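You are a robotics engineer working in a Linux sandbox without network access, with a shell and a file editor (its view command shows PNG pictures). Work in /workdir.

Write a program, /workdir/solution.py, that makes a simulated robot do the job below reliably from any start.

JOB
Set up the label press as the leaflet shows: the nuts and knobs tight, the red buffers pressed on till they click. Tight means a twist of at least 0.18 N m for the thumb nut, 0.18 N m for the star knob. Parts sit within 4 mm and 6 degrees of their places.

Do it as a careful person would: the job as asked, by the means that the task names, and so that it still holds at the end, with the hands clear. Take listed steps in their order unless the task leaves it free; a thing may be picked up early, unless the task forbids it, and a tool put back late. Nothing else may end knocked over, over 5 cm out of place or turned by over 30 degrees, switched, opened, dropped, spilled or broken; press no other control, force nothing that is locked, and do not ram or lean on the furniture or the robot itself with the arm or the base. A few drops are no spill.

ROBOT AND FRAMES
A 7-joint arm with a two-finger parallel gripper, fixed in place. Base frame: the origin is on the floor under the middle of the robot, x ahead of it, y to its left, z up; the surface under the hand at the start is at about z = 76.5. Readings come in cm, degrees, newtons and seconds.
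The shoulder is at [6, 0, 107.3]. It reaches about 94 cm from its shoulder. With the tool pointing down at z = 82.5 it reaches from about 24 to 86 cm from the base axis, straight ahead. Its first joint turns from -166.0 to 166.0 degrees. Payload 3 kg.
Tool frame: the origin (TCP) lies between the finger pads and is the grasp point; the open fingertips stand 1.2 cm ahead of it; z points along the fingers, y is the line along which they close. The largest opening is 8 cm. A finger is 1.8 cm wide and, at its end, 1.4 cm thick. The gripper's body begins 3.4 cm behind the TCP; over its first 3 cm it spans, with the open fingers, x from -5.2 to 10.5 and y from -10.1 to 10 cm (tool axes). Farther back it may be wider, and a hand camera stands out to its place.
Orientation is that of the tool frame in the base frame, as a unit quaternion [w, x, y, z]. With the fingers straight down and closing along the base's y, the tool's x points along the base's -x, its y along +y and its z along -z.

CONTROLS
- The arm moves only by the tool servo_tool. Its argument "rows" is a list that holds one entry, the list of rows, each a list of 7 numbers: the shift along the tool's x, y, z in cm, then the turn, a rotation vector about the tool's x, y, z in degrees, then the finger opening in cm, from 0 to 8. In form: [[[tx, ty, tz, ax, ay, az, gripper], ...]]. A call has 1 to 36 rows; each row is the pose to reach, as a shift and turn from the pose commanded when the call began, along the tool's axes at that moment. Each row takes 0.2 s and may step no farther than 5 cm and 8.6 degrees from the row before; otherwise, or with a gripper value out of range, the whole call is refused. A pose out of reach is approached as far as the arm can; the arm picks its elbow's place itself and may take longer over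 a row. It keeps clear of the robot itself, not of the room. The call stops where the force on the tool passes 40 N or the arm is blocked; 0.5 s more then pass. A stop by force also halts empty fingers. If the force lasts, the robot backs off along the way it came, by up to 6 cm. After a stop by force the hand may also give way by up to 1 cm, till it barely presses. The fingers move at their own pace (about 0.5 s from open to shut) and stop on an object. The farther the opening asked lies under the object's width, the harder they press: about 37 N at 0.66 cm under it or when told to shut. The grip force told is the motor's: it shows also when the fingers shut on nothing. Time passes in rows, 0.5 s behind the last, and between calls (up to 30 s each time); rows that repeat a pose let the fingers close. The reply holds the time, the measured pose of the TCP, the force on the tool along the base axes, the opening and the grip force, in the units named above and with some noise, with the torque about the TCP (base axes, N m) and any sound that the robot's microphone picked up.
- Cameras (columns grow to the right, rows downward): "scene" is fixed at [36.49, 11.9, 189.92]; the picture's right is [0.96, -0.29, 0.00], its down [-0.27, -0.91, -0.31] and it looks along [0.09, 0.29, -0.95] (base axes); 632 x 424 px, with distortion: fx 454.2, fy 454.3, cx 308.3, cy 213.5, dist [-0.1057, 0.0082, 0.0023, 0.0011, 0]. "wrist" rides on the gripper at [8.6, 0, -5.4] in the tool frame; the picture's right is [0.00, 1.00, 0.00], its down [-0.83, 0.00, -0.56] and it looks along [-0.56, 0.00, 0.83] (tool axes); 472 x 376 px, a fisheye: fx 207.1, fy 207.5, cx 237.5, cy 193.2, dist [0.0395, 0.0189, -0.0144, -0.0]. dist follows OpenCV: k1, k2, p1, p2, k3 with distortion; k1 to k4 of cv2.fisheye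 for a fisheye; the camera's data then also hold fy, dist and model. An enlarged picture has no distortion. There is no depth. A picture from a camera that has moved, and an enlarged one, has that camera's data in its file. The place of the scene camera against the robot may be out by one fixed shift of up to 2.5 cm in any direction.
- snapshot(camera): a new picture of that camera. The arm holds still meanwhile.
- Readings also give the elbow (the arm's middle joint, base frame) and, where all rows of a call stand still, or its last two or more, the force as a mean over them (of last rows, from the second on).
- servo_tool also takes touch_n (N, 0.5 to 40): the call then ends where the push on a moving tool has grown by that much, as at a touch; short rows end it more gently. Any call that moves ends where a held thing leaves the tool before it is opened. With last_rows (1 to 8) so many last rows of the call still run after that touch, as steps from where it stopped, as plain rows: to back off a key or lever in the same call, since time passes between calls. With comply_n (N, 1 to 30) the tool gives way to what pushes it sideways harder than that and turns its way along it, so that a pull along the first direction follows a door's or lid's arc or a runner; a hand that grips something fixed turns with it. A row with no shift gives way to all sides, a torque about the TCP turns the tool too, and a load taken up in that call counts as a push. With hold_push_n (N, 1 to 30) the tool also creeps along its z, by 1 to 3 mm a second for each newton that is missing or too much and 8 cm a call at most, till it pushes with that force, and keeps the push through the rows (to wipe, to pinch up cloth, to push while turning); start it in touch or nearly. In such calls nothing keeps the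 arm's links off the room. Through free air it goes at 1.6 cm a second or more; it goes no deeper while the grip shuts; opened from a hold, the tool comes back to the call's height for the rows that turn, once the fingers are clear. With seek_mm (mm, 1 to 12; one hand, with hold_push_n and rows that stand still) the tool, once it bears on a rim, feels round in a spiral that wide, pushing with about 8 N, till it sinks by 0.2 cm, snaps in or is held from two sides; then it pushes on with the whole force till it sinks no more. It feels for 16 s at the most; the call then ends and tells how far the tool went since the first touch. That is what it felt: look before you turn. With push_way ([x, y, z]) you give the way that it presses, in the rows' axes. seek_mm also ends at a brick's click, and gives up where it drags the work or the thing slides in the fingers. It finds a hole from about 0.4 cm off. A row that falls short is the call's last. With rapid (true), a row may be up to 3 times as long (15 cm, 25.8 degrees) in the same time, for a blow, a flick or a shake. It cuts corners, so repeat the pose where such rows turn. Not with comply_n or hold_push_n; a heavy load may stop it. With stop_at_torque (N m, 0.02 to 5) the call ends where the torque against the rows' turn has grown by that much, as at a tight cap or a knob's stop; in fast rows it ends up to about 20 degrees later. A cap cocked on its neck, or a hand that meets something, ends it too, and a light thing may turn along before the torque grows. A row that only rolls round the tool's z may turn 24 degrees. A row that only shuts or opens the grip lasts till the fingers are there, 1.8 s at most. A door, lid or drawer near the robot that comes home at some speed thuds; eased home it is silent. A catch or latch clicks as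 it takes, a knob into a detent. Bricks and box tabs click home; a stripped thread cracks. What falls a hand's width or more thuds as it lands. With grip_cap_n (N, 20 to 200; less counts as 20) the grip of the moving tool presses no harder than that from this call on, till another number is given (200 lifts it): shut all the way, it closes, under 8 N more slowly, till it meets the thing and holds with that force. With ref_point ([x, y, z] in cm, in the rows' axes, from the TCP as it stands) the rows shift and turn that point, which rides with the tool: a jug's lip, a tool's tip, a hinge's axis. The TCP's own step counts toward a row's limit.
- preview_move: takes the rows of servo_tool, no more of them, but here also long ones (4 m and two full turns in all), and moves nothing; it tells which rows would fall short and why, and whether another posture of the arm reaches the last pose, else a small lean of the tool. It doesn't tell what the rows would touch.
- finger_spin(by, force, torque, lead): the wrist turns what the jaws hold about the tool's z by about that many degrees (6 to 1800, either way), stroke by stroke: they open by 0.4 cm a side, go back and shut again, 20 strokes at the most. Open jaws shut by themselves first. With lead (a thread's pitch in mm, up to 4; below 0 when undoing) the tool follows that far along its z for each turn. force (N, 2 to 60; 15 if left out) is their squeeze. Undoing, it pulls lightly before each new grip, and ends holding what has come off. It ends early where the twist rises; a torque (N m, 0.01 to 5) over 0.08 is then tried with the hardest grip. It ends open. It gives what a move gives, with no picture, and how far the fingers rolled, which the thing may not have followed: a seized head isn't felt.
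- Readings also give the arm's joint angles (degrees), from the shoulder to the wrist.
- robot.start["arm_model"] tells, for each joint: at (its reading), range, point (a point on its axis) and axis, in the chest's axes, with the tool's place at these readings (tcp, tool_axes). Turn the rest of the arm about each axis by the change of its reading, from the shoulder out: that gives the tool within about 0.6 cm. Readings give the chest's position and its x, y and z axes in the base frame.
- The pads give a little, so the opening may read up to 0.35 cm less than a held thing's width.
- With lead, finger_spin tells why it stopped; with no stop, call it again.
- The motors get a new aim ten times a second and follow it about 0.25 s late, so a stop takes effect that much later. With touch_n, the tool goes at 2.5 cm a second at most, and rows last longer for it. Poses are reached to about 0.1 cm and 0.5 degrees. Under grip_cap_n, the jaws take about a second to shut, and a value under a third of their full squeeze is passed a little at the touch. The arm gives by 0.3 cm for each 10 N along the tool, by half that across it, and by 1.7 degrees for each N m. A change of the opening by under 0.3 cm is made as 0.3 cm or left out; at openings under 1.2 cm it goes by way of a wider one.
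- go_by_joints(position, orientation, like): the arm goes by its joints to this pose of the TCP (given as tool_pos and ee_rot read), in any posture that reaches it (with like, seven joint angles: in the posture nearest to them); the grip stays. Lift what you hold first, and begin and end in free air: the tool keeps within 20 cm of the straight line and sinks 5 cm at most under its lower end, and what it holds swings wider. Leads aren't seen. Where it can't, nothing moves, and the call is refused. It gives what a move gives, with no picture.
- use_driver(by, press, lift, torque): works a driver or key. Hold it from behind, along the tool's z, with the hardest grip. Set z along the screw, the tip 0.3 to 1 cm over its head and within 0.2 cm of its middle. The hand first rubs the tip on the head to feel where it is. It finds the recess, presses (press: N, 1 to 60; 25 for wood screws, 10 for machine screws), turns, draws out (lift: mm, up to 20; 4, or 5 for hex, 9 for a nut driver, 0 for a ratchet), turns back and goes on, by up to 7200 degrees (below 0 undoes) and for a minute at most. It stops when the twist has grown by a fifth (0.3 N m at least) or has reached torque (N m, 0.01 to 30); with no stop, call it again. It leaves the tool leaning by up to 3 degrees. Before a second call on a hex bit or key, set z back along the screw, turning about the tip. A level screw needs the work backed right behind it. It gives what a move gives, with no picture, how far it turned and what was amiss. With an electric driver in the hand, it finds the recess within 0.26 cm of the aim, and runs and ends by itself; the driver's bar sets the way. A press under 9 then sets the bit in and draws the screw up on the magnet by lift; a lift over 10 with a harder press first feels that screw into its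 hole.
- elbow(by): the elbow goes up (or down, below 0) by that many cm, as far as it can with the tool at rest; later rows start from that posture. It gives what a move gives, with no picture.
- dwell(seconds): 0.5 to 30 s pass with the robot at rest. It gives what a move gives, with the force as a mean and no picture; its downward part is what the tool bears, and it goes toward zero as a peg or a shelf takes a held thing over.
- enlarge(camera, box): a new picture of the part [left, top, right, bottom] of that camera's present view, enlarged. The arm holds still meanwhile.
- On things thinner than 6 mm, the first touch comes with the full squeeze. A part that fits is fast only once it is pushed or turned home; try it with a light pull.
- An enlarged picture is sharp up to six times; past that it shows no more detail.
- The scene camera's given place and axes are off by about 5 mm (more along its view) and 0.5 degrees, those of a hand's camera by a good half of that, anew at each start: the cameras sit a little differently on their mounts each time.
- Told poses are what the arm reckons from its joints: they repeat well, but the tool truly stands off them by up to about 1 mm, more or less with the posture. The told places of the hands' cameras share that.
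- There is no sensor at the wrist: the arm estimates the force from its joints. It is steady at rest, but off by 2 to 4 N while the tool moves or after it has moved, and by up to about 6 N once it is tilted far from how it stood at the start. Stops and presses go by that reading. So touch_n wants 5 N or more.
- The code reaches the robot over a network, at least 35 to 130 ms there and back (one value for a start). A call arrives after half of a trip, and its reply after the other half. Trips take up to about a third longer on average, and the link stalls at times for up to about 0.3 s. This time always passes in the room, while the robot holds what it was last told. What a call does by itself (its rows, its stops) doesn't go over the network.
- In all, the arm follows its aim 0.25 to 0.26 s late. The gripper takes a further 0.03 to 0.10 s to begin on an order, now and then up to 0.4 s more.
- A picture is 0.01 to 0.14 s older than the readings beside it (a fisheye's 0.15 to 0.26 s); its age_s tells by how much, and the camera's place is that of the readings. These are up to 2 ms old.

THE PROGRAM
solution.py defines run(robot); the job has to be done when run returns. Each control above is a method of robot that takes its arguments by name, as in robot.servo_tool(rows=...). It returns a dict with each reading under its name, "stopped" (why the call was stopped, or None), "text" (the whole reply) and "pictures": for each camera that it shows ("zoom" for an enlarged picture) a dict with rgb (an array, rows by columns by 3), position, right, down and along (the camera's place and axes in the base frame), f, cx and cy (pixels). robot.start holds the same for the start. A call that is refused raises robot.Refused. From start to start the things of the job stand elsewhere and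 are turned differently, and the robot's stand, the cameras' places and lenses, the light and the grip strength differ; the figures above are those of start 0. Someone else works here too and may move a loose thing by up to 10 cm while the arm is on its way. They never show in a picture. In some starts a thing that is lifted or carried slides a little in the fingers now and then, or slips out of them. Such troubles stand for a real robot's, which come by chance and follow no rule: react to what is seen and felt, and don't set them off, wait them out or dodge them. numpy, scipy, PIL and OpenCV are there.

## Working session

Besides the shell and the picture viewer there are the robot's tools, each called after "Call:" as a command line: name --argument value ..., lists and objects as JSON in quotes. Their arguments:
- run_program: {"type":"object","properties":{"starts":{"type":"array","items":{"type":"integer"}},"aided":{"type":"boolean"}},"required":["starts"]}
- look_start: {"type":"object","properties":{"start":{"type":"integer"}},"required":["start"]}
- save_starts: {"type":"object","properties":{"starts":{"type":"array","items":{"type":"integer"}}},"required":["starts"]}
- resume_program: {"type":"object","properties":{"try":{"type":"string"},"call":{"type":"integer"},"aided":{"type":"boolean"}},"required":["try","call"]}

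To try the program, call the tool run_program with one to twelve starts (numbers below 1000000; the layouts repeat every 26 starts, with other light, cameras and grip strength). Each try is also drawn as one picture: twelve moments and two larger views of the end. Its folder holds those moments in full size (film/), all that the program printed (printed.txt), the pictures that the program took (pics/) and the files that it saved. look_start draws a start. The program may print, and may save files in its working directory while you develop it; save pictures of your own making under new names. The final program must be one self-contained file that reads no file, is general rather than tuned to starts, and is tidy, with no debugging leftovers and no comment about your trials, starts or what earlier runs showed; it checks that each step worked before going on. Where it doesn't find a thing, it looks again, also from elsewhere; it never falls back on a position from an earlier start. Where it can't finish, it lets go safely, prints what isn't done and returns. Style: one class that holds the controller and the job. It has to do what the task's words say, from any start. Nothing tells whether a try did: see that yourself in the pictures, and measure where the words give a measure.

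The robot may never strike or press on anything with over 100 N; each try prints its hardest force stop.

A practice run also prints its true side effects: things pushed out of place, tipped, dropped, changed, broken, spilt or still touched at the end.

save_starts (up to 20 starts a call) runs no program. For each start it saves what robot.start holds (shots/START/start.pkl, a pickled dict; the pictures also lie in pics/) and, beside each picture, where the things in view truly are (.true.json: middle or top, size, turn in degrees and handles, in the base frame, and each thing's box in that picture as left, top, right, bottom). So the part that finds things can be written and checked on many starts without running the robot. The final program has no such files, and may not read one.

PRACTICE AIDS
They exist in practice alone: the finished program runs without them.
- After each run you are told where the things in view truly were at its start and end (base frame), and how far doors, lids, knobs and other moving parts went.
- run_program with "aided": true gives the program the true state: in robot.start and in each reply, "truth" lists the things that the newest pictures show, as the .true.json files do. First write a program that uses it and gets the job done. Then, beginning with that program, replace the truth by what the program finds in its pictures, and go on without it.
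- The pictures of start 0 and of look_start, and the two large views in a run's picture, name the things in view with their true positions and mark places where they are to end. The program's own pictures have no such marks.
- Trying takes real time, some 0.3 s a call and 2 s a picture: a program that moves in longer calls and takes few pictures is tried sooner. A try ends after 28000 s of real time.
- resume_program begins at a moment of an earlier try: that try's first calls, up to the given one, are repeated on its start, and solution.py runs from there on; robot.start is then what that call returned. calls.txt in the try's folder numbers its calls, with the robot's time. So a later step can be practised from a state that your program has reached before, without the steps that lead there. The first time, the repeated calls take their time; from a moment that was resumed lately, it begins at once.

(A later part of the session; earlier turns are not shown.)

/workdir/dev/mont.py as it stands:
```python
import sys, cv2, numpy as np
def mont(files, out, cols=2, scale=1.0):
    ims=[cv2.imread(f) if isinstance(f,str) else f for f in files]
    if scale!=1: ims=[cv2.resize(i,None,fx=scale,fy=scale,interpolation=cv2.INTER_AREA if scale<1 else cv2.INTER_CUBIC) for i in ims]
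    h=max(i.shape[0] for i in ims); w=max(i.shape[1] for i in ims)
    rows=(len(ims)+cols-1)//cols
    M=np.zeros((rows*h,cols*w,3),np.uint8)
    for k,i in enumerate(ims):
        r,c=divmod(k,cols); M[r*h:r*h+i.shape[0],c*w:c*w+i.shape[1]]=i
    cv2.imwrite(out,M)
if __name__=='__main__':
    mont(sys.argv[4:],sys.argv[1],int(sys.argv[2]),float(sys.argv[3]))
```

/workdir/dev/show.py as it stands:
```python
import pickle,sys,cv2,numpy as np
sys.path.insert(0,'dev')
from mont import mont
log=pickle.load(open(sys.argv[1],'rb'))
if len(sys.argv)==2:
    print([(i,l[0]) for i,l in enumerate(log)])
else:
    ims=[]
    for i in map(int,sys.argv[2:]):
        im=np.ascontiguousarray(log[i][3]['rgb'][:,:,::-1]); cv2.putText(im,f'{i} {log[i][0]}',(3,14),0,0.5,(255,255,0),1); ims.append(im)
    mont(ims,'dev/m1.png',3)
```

View /workdir/dev/m2.png

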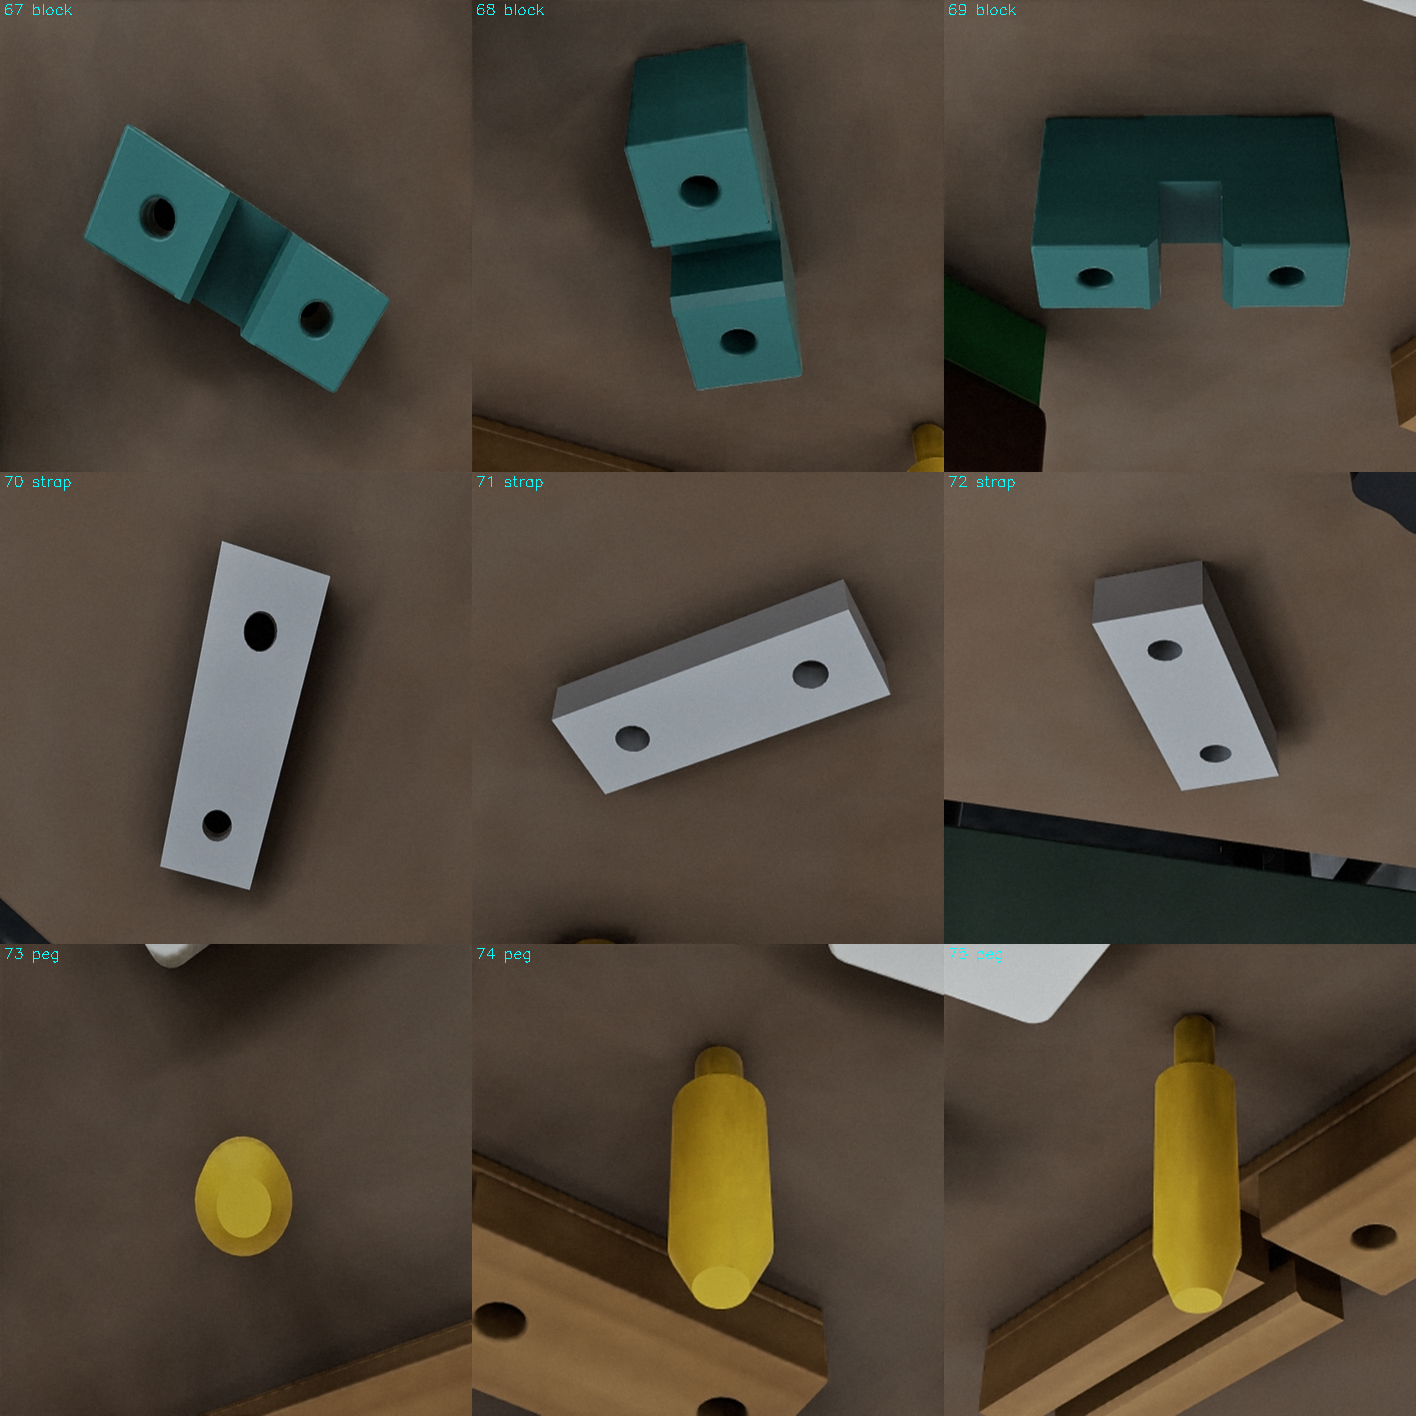

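View /workdir/dev/m3.png

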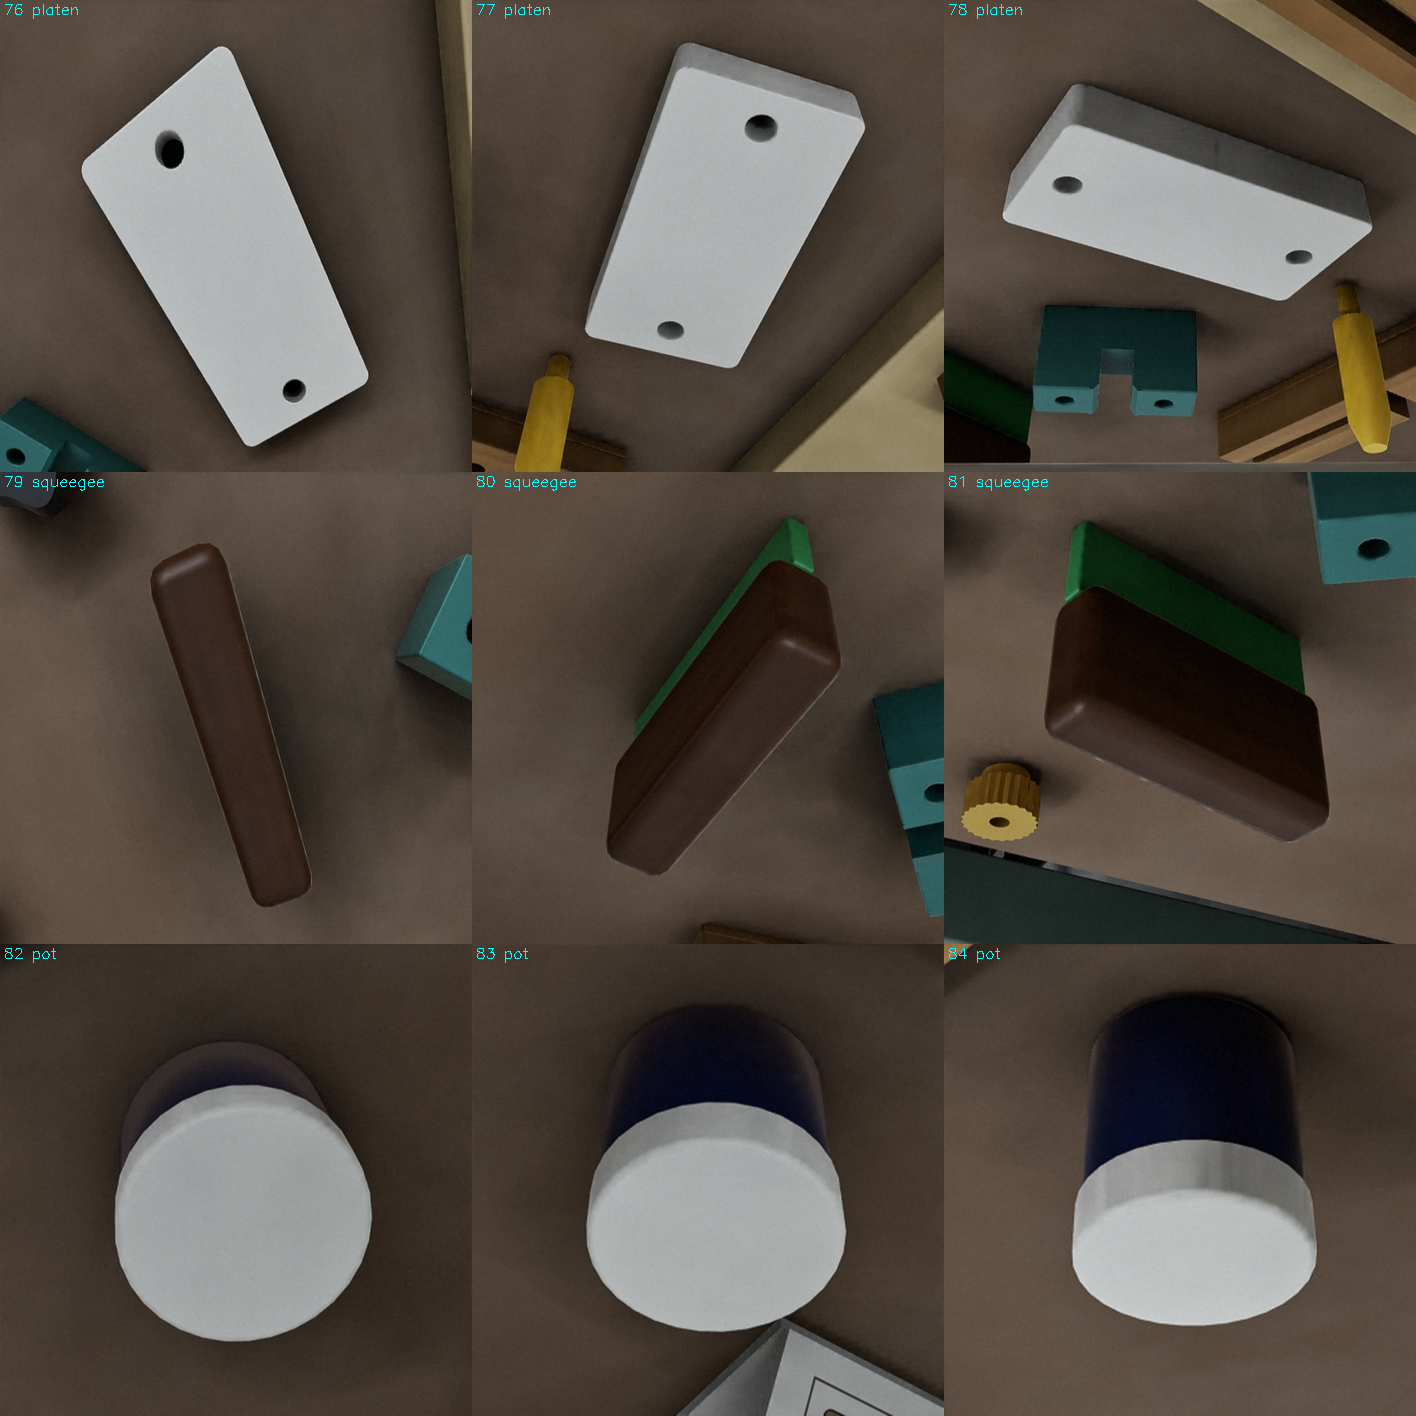

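View /workdir/dev/m4.png

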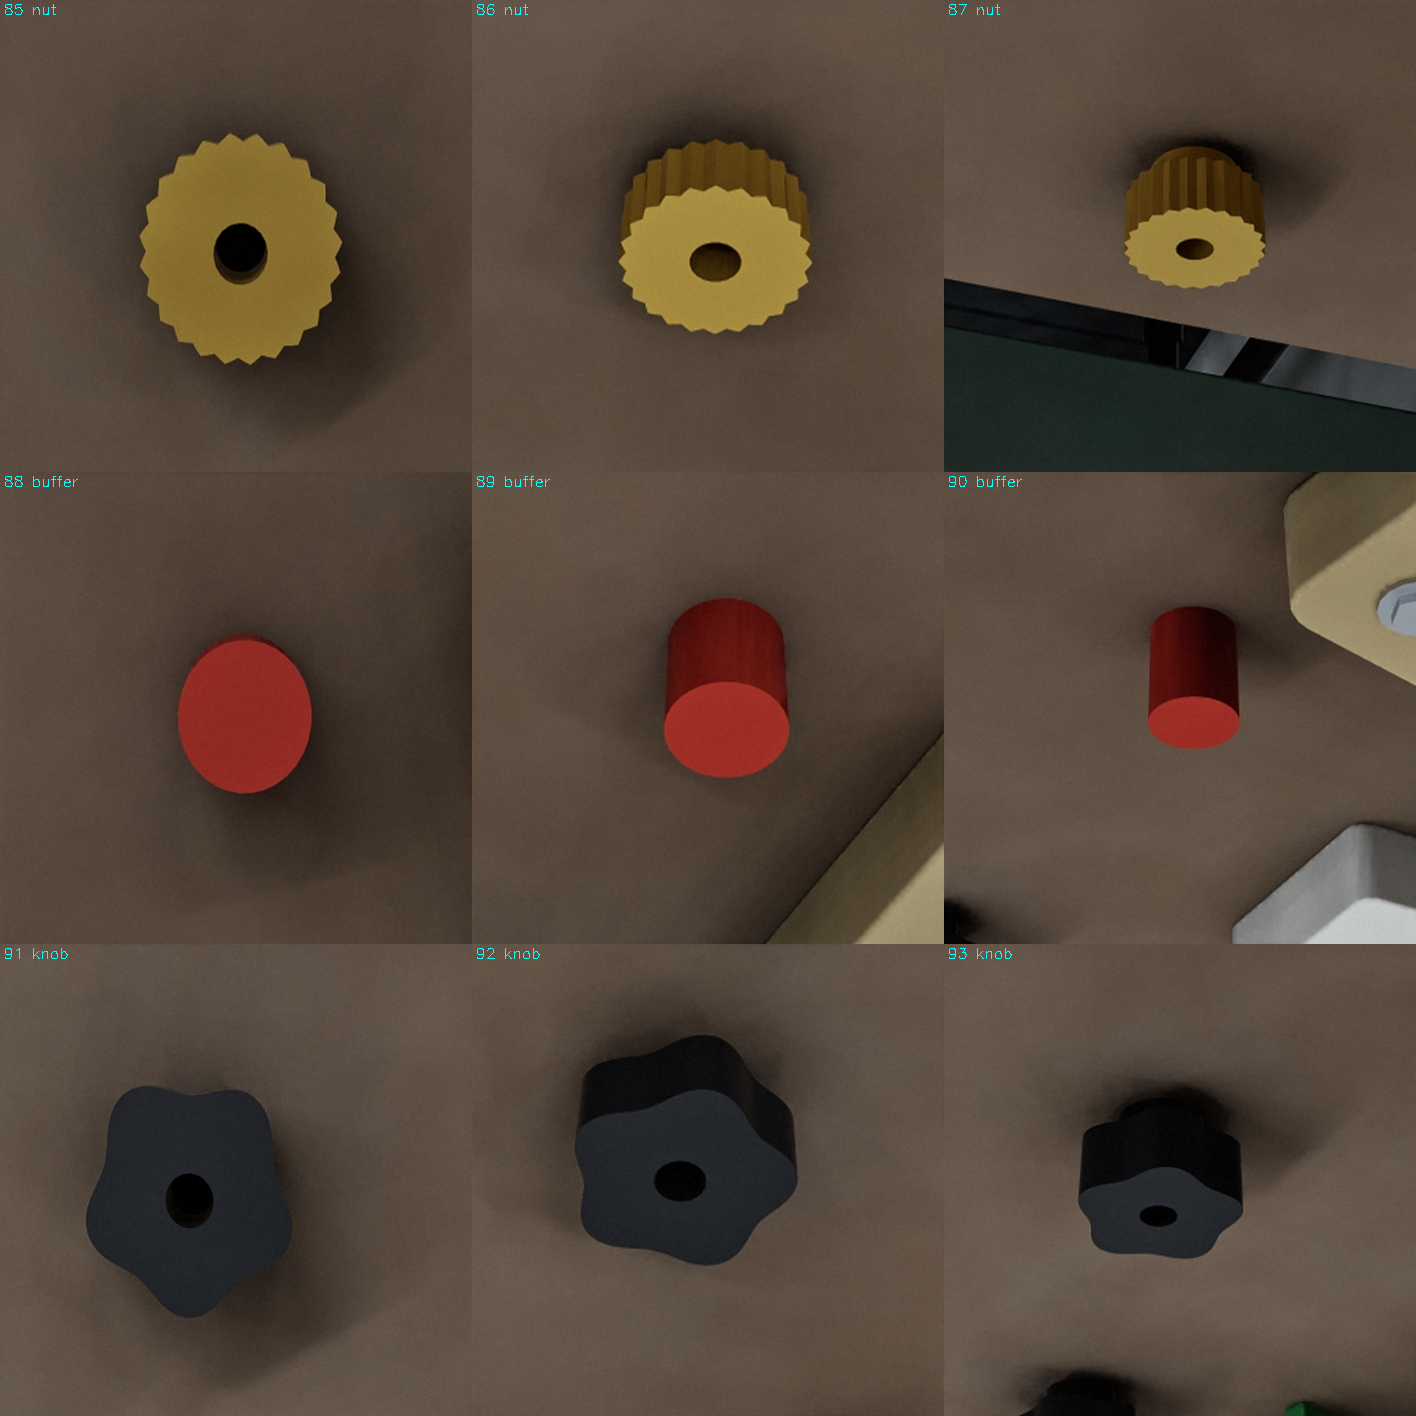

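View /workdir/dev/m1.png

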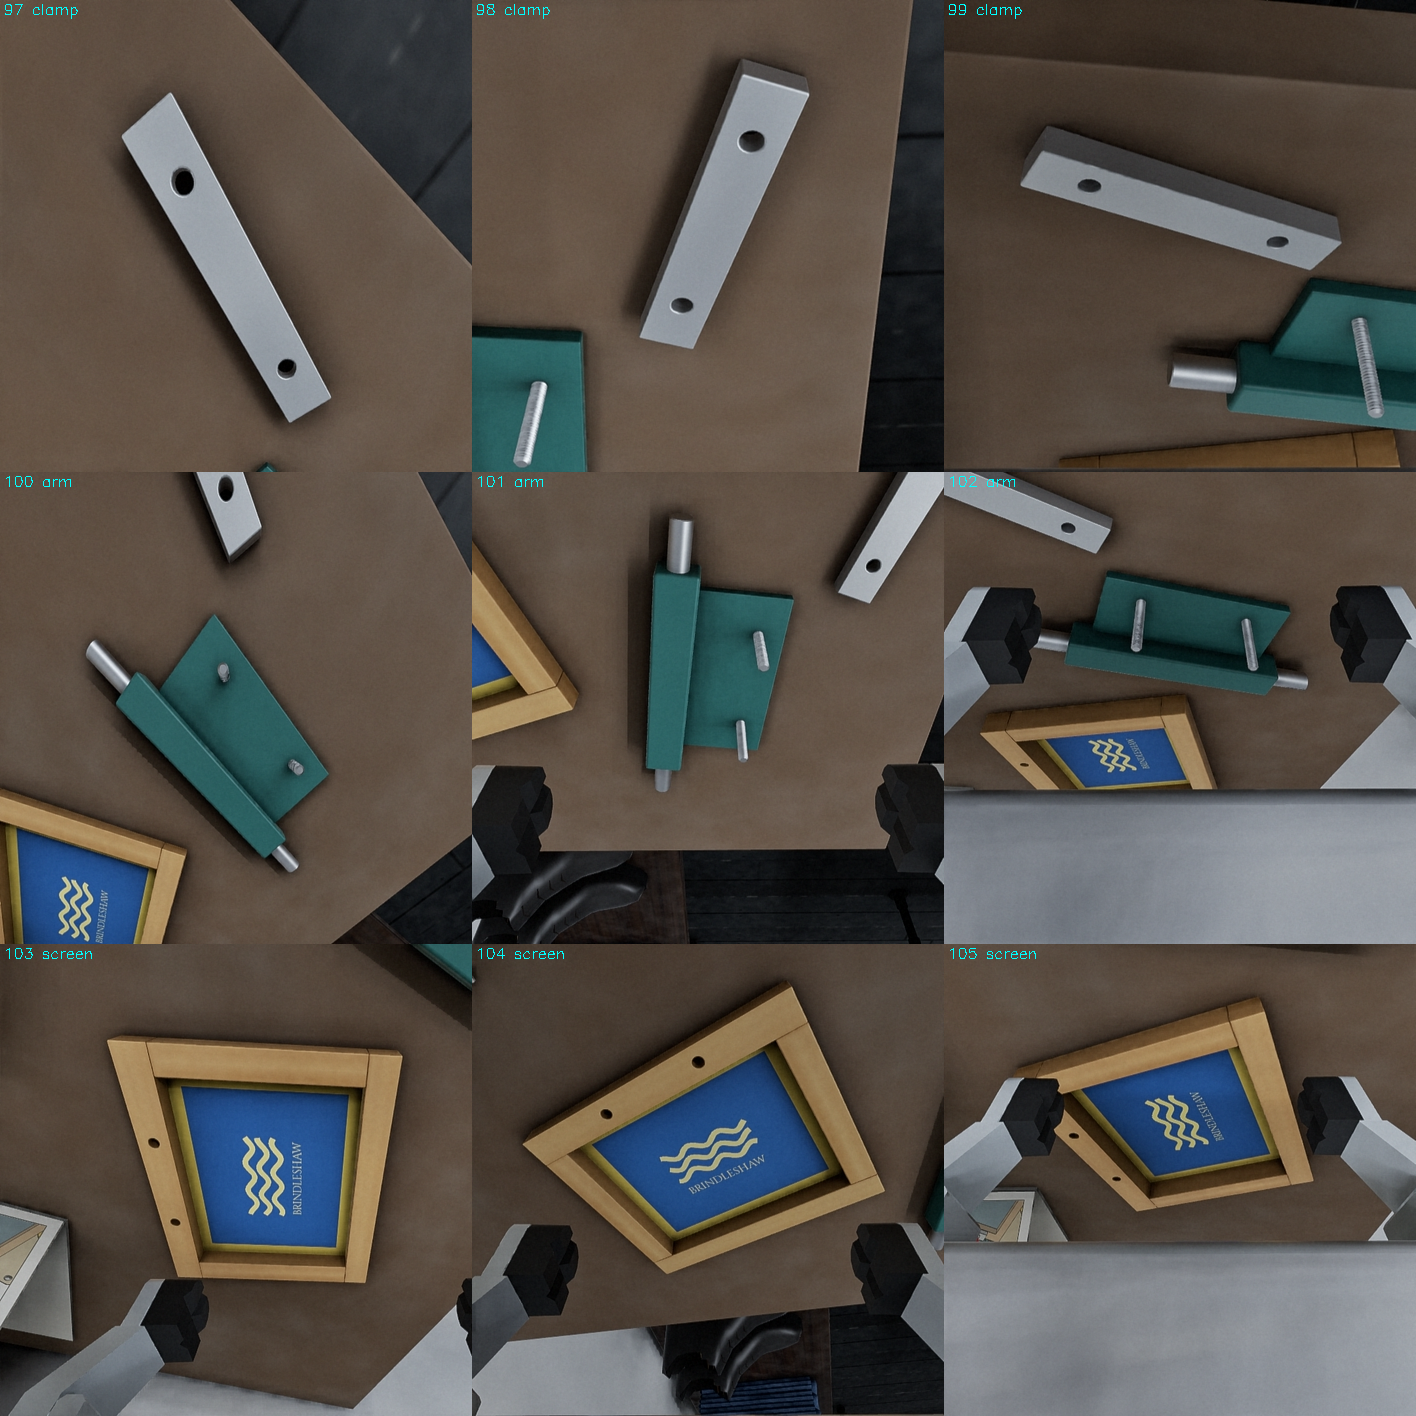

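```bash
cd /workdir && python3 dev/show.py runs/006_start0/log.pkl 18 27 36 1 3 5 7 15 8; cp dev/m1.png dev/m2.png;  python3 dev/show.py runs/006_start0/log.pkl 17 26 51 55 57 65 94 95 96
```

```text
(no output)
```

View /workdir/dev/m2.png

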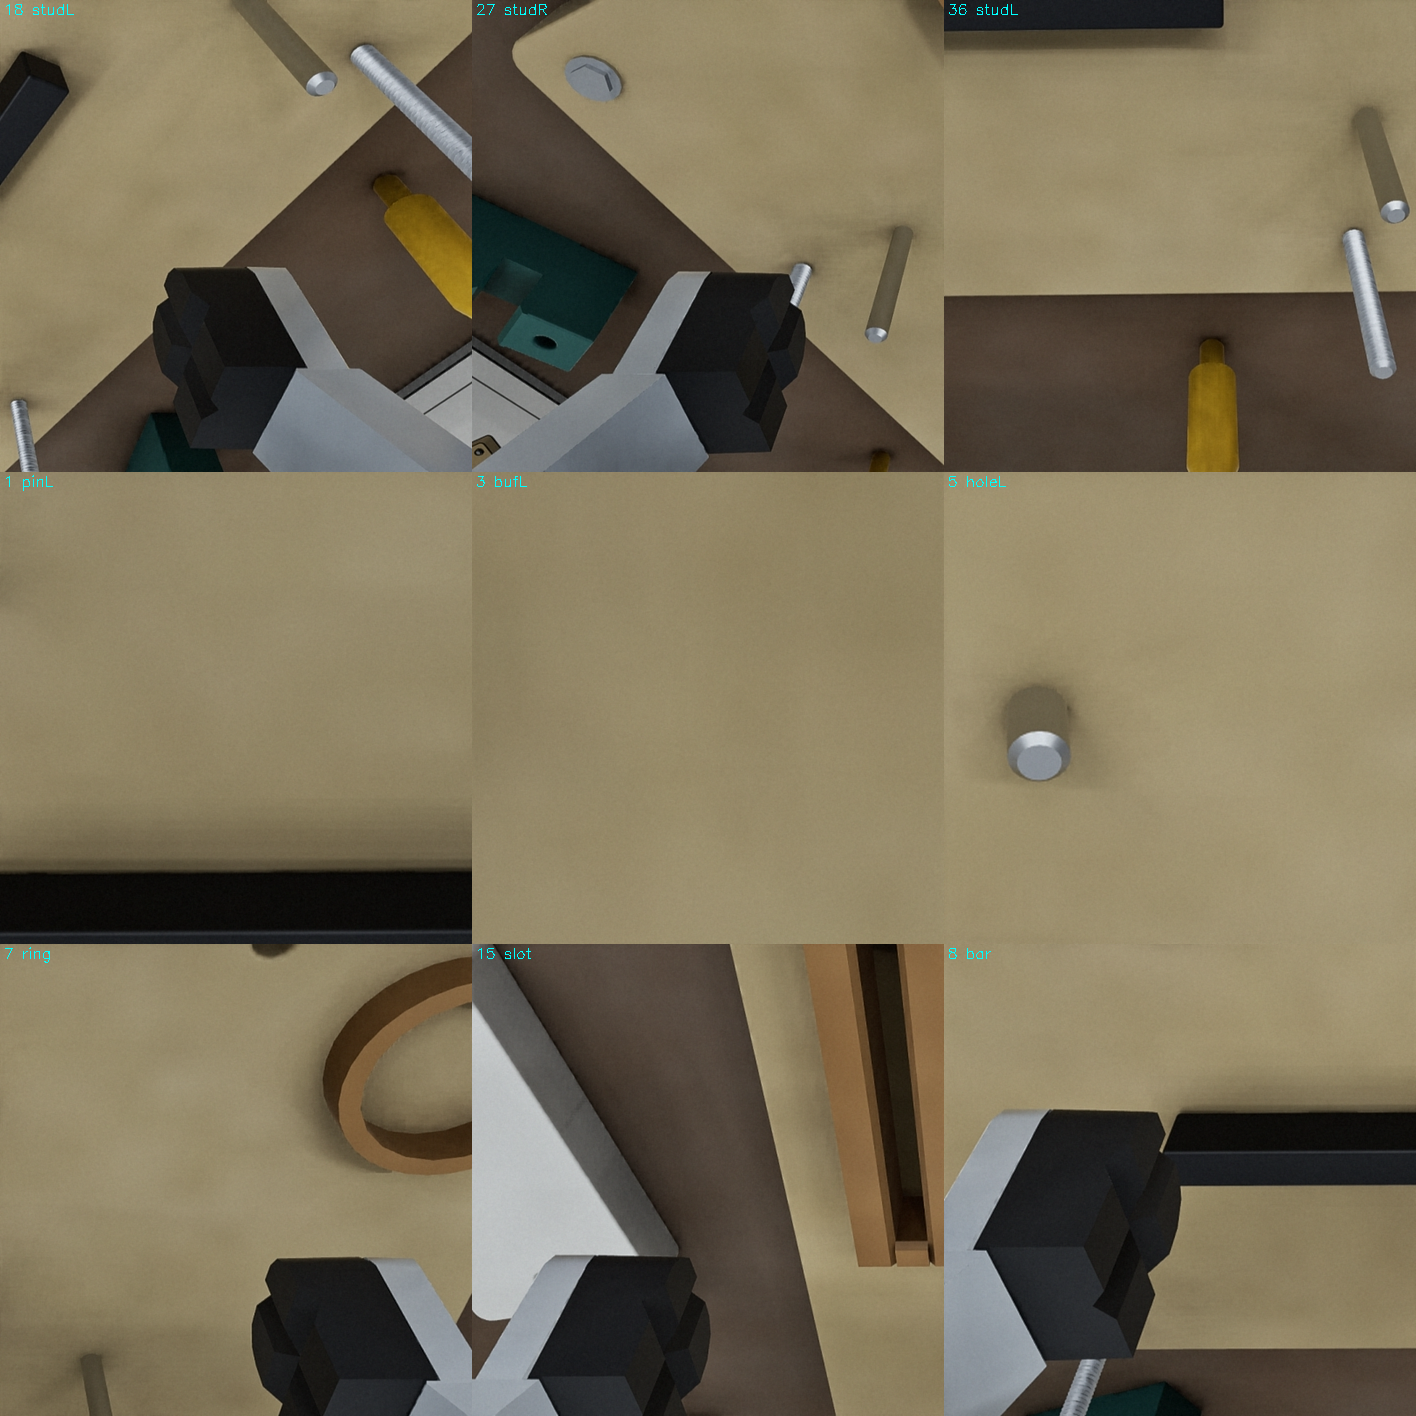

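View /workdir/dev/m1.png

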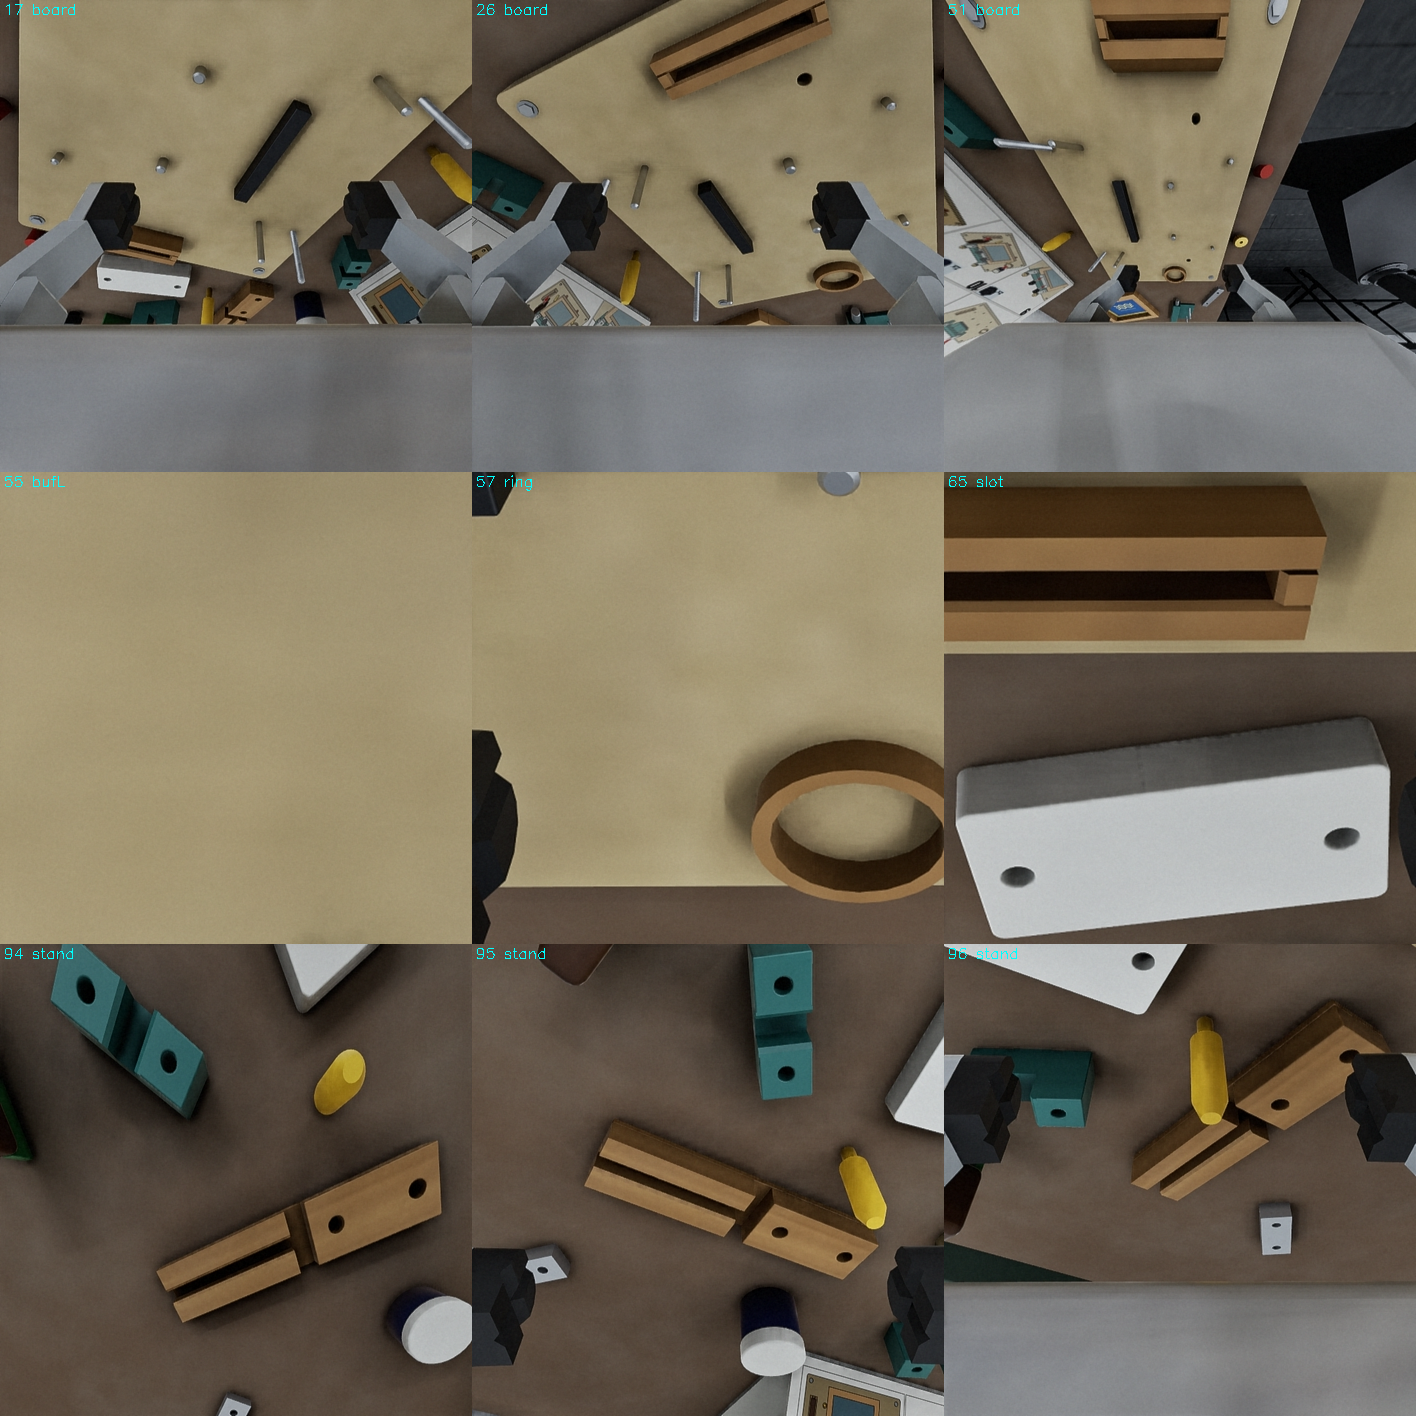

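```bash
cd /workdir && cat > dev/view0.py <<'EOF'
import numpy as np, cv2, json, pickle
from scipy.spatial.transform import Rotation as Rot
def loadpic(path):
    d=json.load(open(path+'.json')); d['rgb']=cv2.imread(path+'.png')[:,:,::-1].copy(); return d
def proj(d,P):
    A=np.array([d['right'],d['down'],d['along']]); v=(P-np.array(d['position']))@A.T
    x,y=v[...,0]/v[...,2],v[...,1]/v[...,2]
    return np.stack([d['cx']+d['f']*x,d['cy']+d['f']*y],-1)
def back(d,u,z):
    A=np.array([d['right'],d['down'],d['along']]); r=np.array([(u[0]-d['cx'])/d['f'],(u[1]-d['cy'])/d['f'],1])@A
    C=np.array(d['position']); return C+r*(z-C[2])/r[2]
def ortho(d,c,yaw,z,w,h,res,grid=1):
    a=np.radians(yaw); u=np.array([np.cos(a),np.sin(a),0]); v=np.array([-np.sin(a),np.cos(a),0])
    X,Y=np.meshgrid(np.arange(-w/2,w/2,res),-np.arange(-h/2,h/2,res))
    P=np.array([c[0],c[1],z])+X[...,None]*u+Y[...,None]*v
    q=proj(d,P).astype(np.float32)
    im=cv2.remap(d['rgb'],q[...,0],q[...,1],cv2.INTER_CUBIC)[:,:,::-1].copy()
    return im
def grid(im,w,h,res,step=1):
    im=im.copy(); o=im.copy()
    for x in np.arange(-int(w/2),int(w/2)+1,step):
        px=int(round((x+w/2)/res)); cv2.line(o,(px,0),(px,im.shape[0]),(255,255,0),1); cv2.putText(im,'%g'%x,(px+1,10),0,0.33,(0,255,255),1)
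    for y in np.arange(-int(h/2),int(h/2)+1,step):
        py=int(round((-y+h/2)/res)); cv2.line(o,(0,py),(im.shape[1],py),(255,255,0),1); cv2.putText(im,'%g'%y,(0,py-1),0,0.33,(0,255,255),1)
    return cv2.addWeighted(im,0.8,o,0.2,0)
EOF
python3 - <<'EOF'
import sys; sys.path.insert(0,'dev')
from view0 import *
d=loadpic('runs/004_start0/pics/003_zoom')
for n,u in dict(b1=(91,157),b2=(144,384),b3=(396,383),h1=(170,232),h2=(391,230)).items(): print(n,back(d,u,76.5))
d=loadpic('runs/004_start0/pics/002_wrist')
acc=0;W=0
for k in (3,4,5,6,7):
    d=loadpic(f'runs/004_start0/pics/{k:03d}_zoom')
    im=ortho(d,(38.5,43.5),-44.7,76.5,42,32,0.03)
    m=(im.sum(2)>0); m=cv2.erode(m.astype(np.uint8),np.ones((5,5))).astype(float)*(1 if k==3 else 20)
    acc=acc+im*m[...,None]; W=W+m
im=(acc/np.maximum(W,1e-6)[...,None]).astype(np.uint8)
cv2.imwrite('dev/m1.png',grid(im,42,32,0.03))
EOF
```

```text
b1 [41.602246   25.13819737 76.5       ]
b2 [57.92054045 41.70239687 76.5       ]
b3 [34.17470619 65.28927524 76.5       ]
h1 [41.31928139 33.38577137 76.5       ]
h2 [26.06788192 48.46559348 76.5       ]
```

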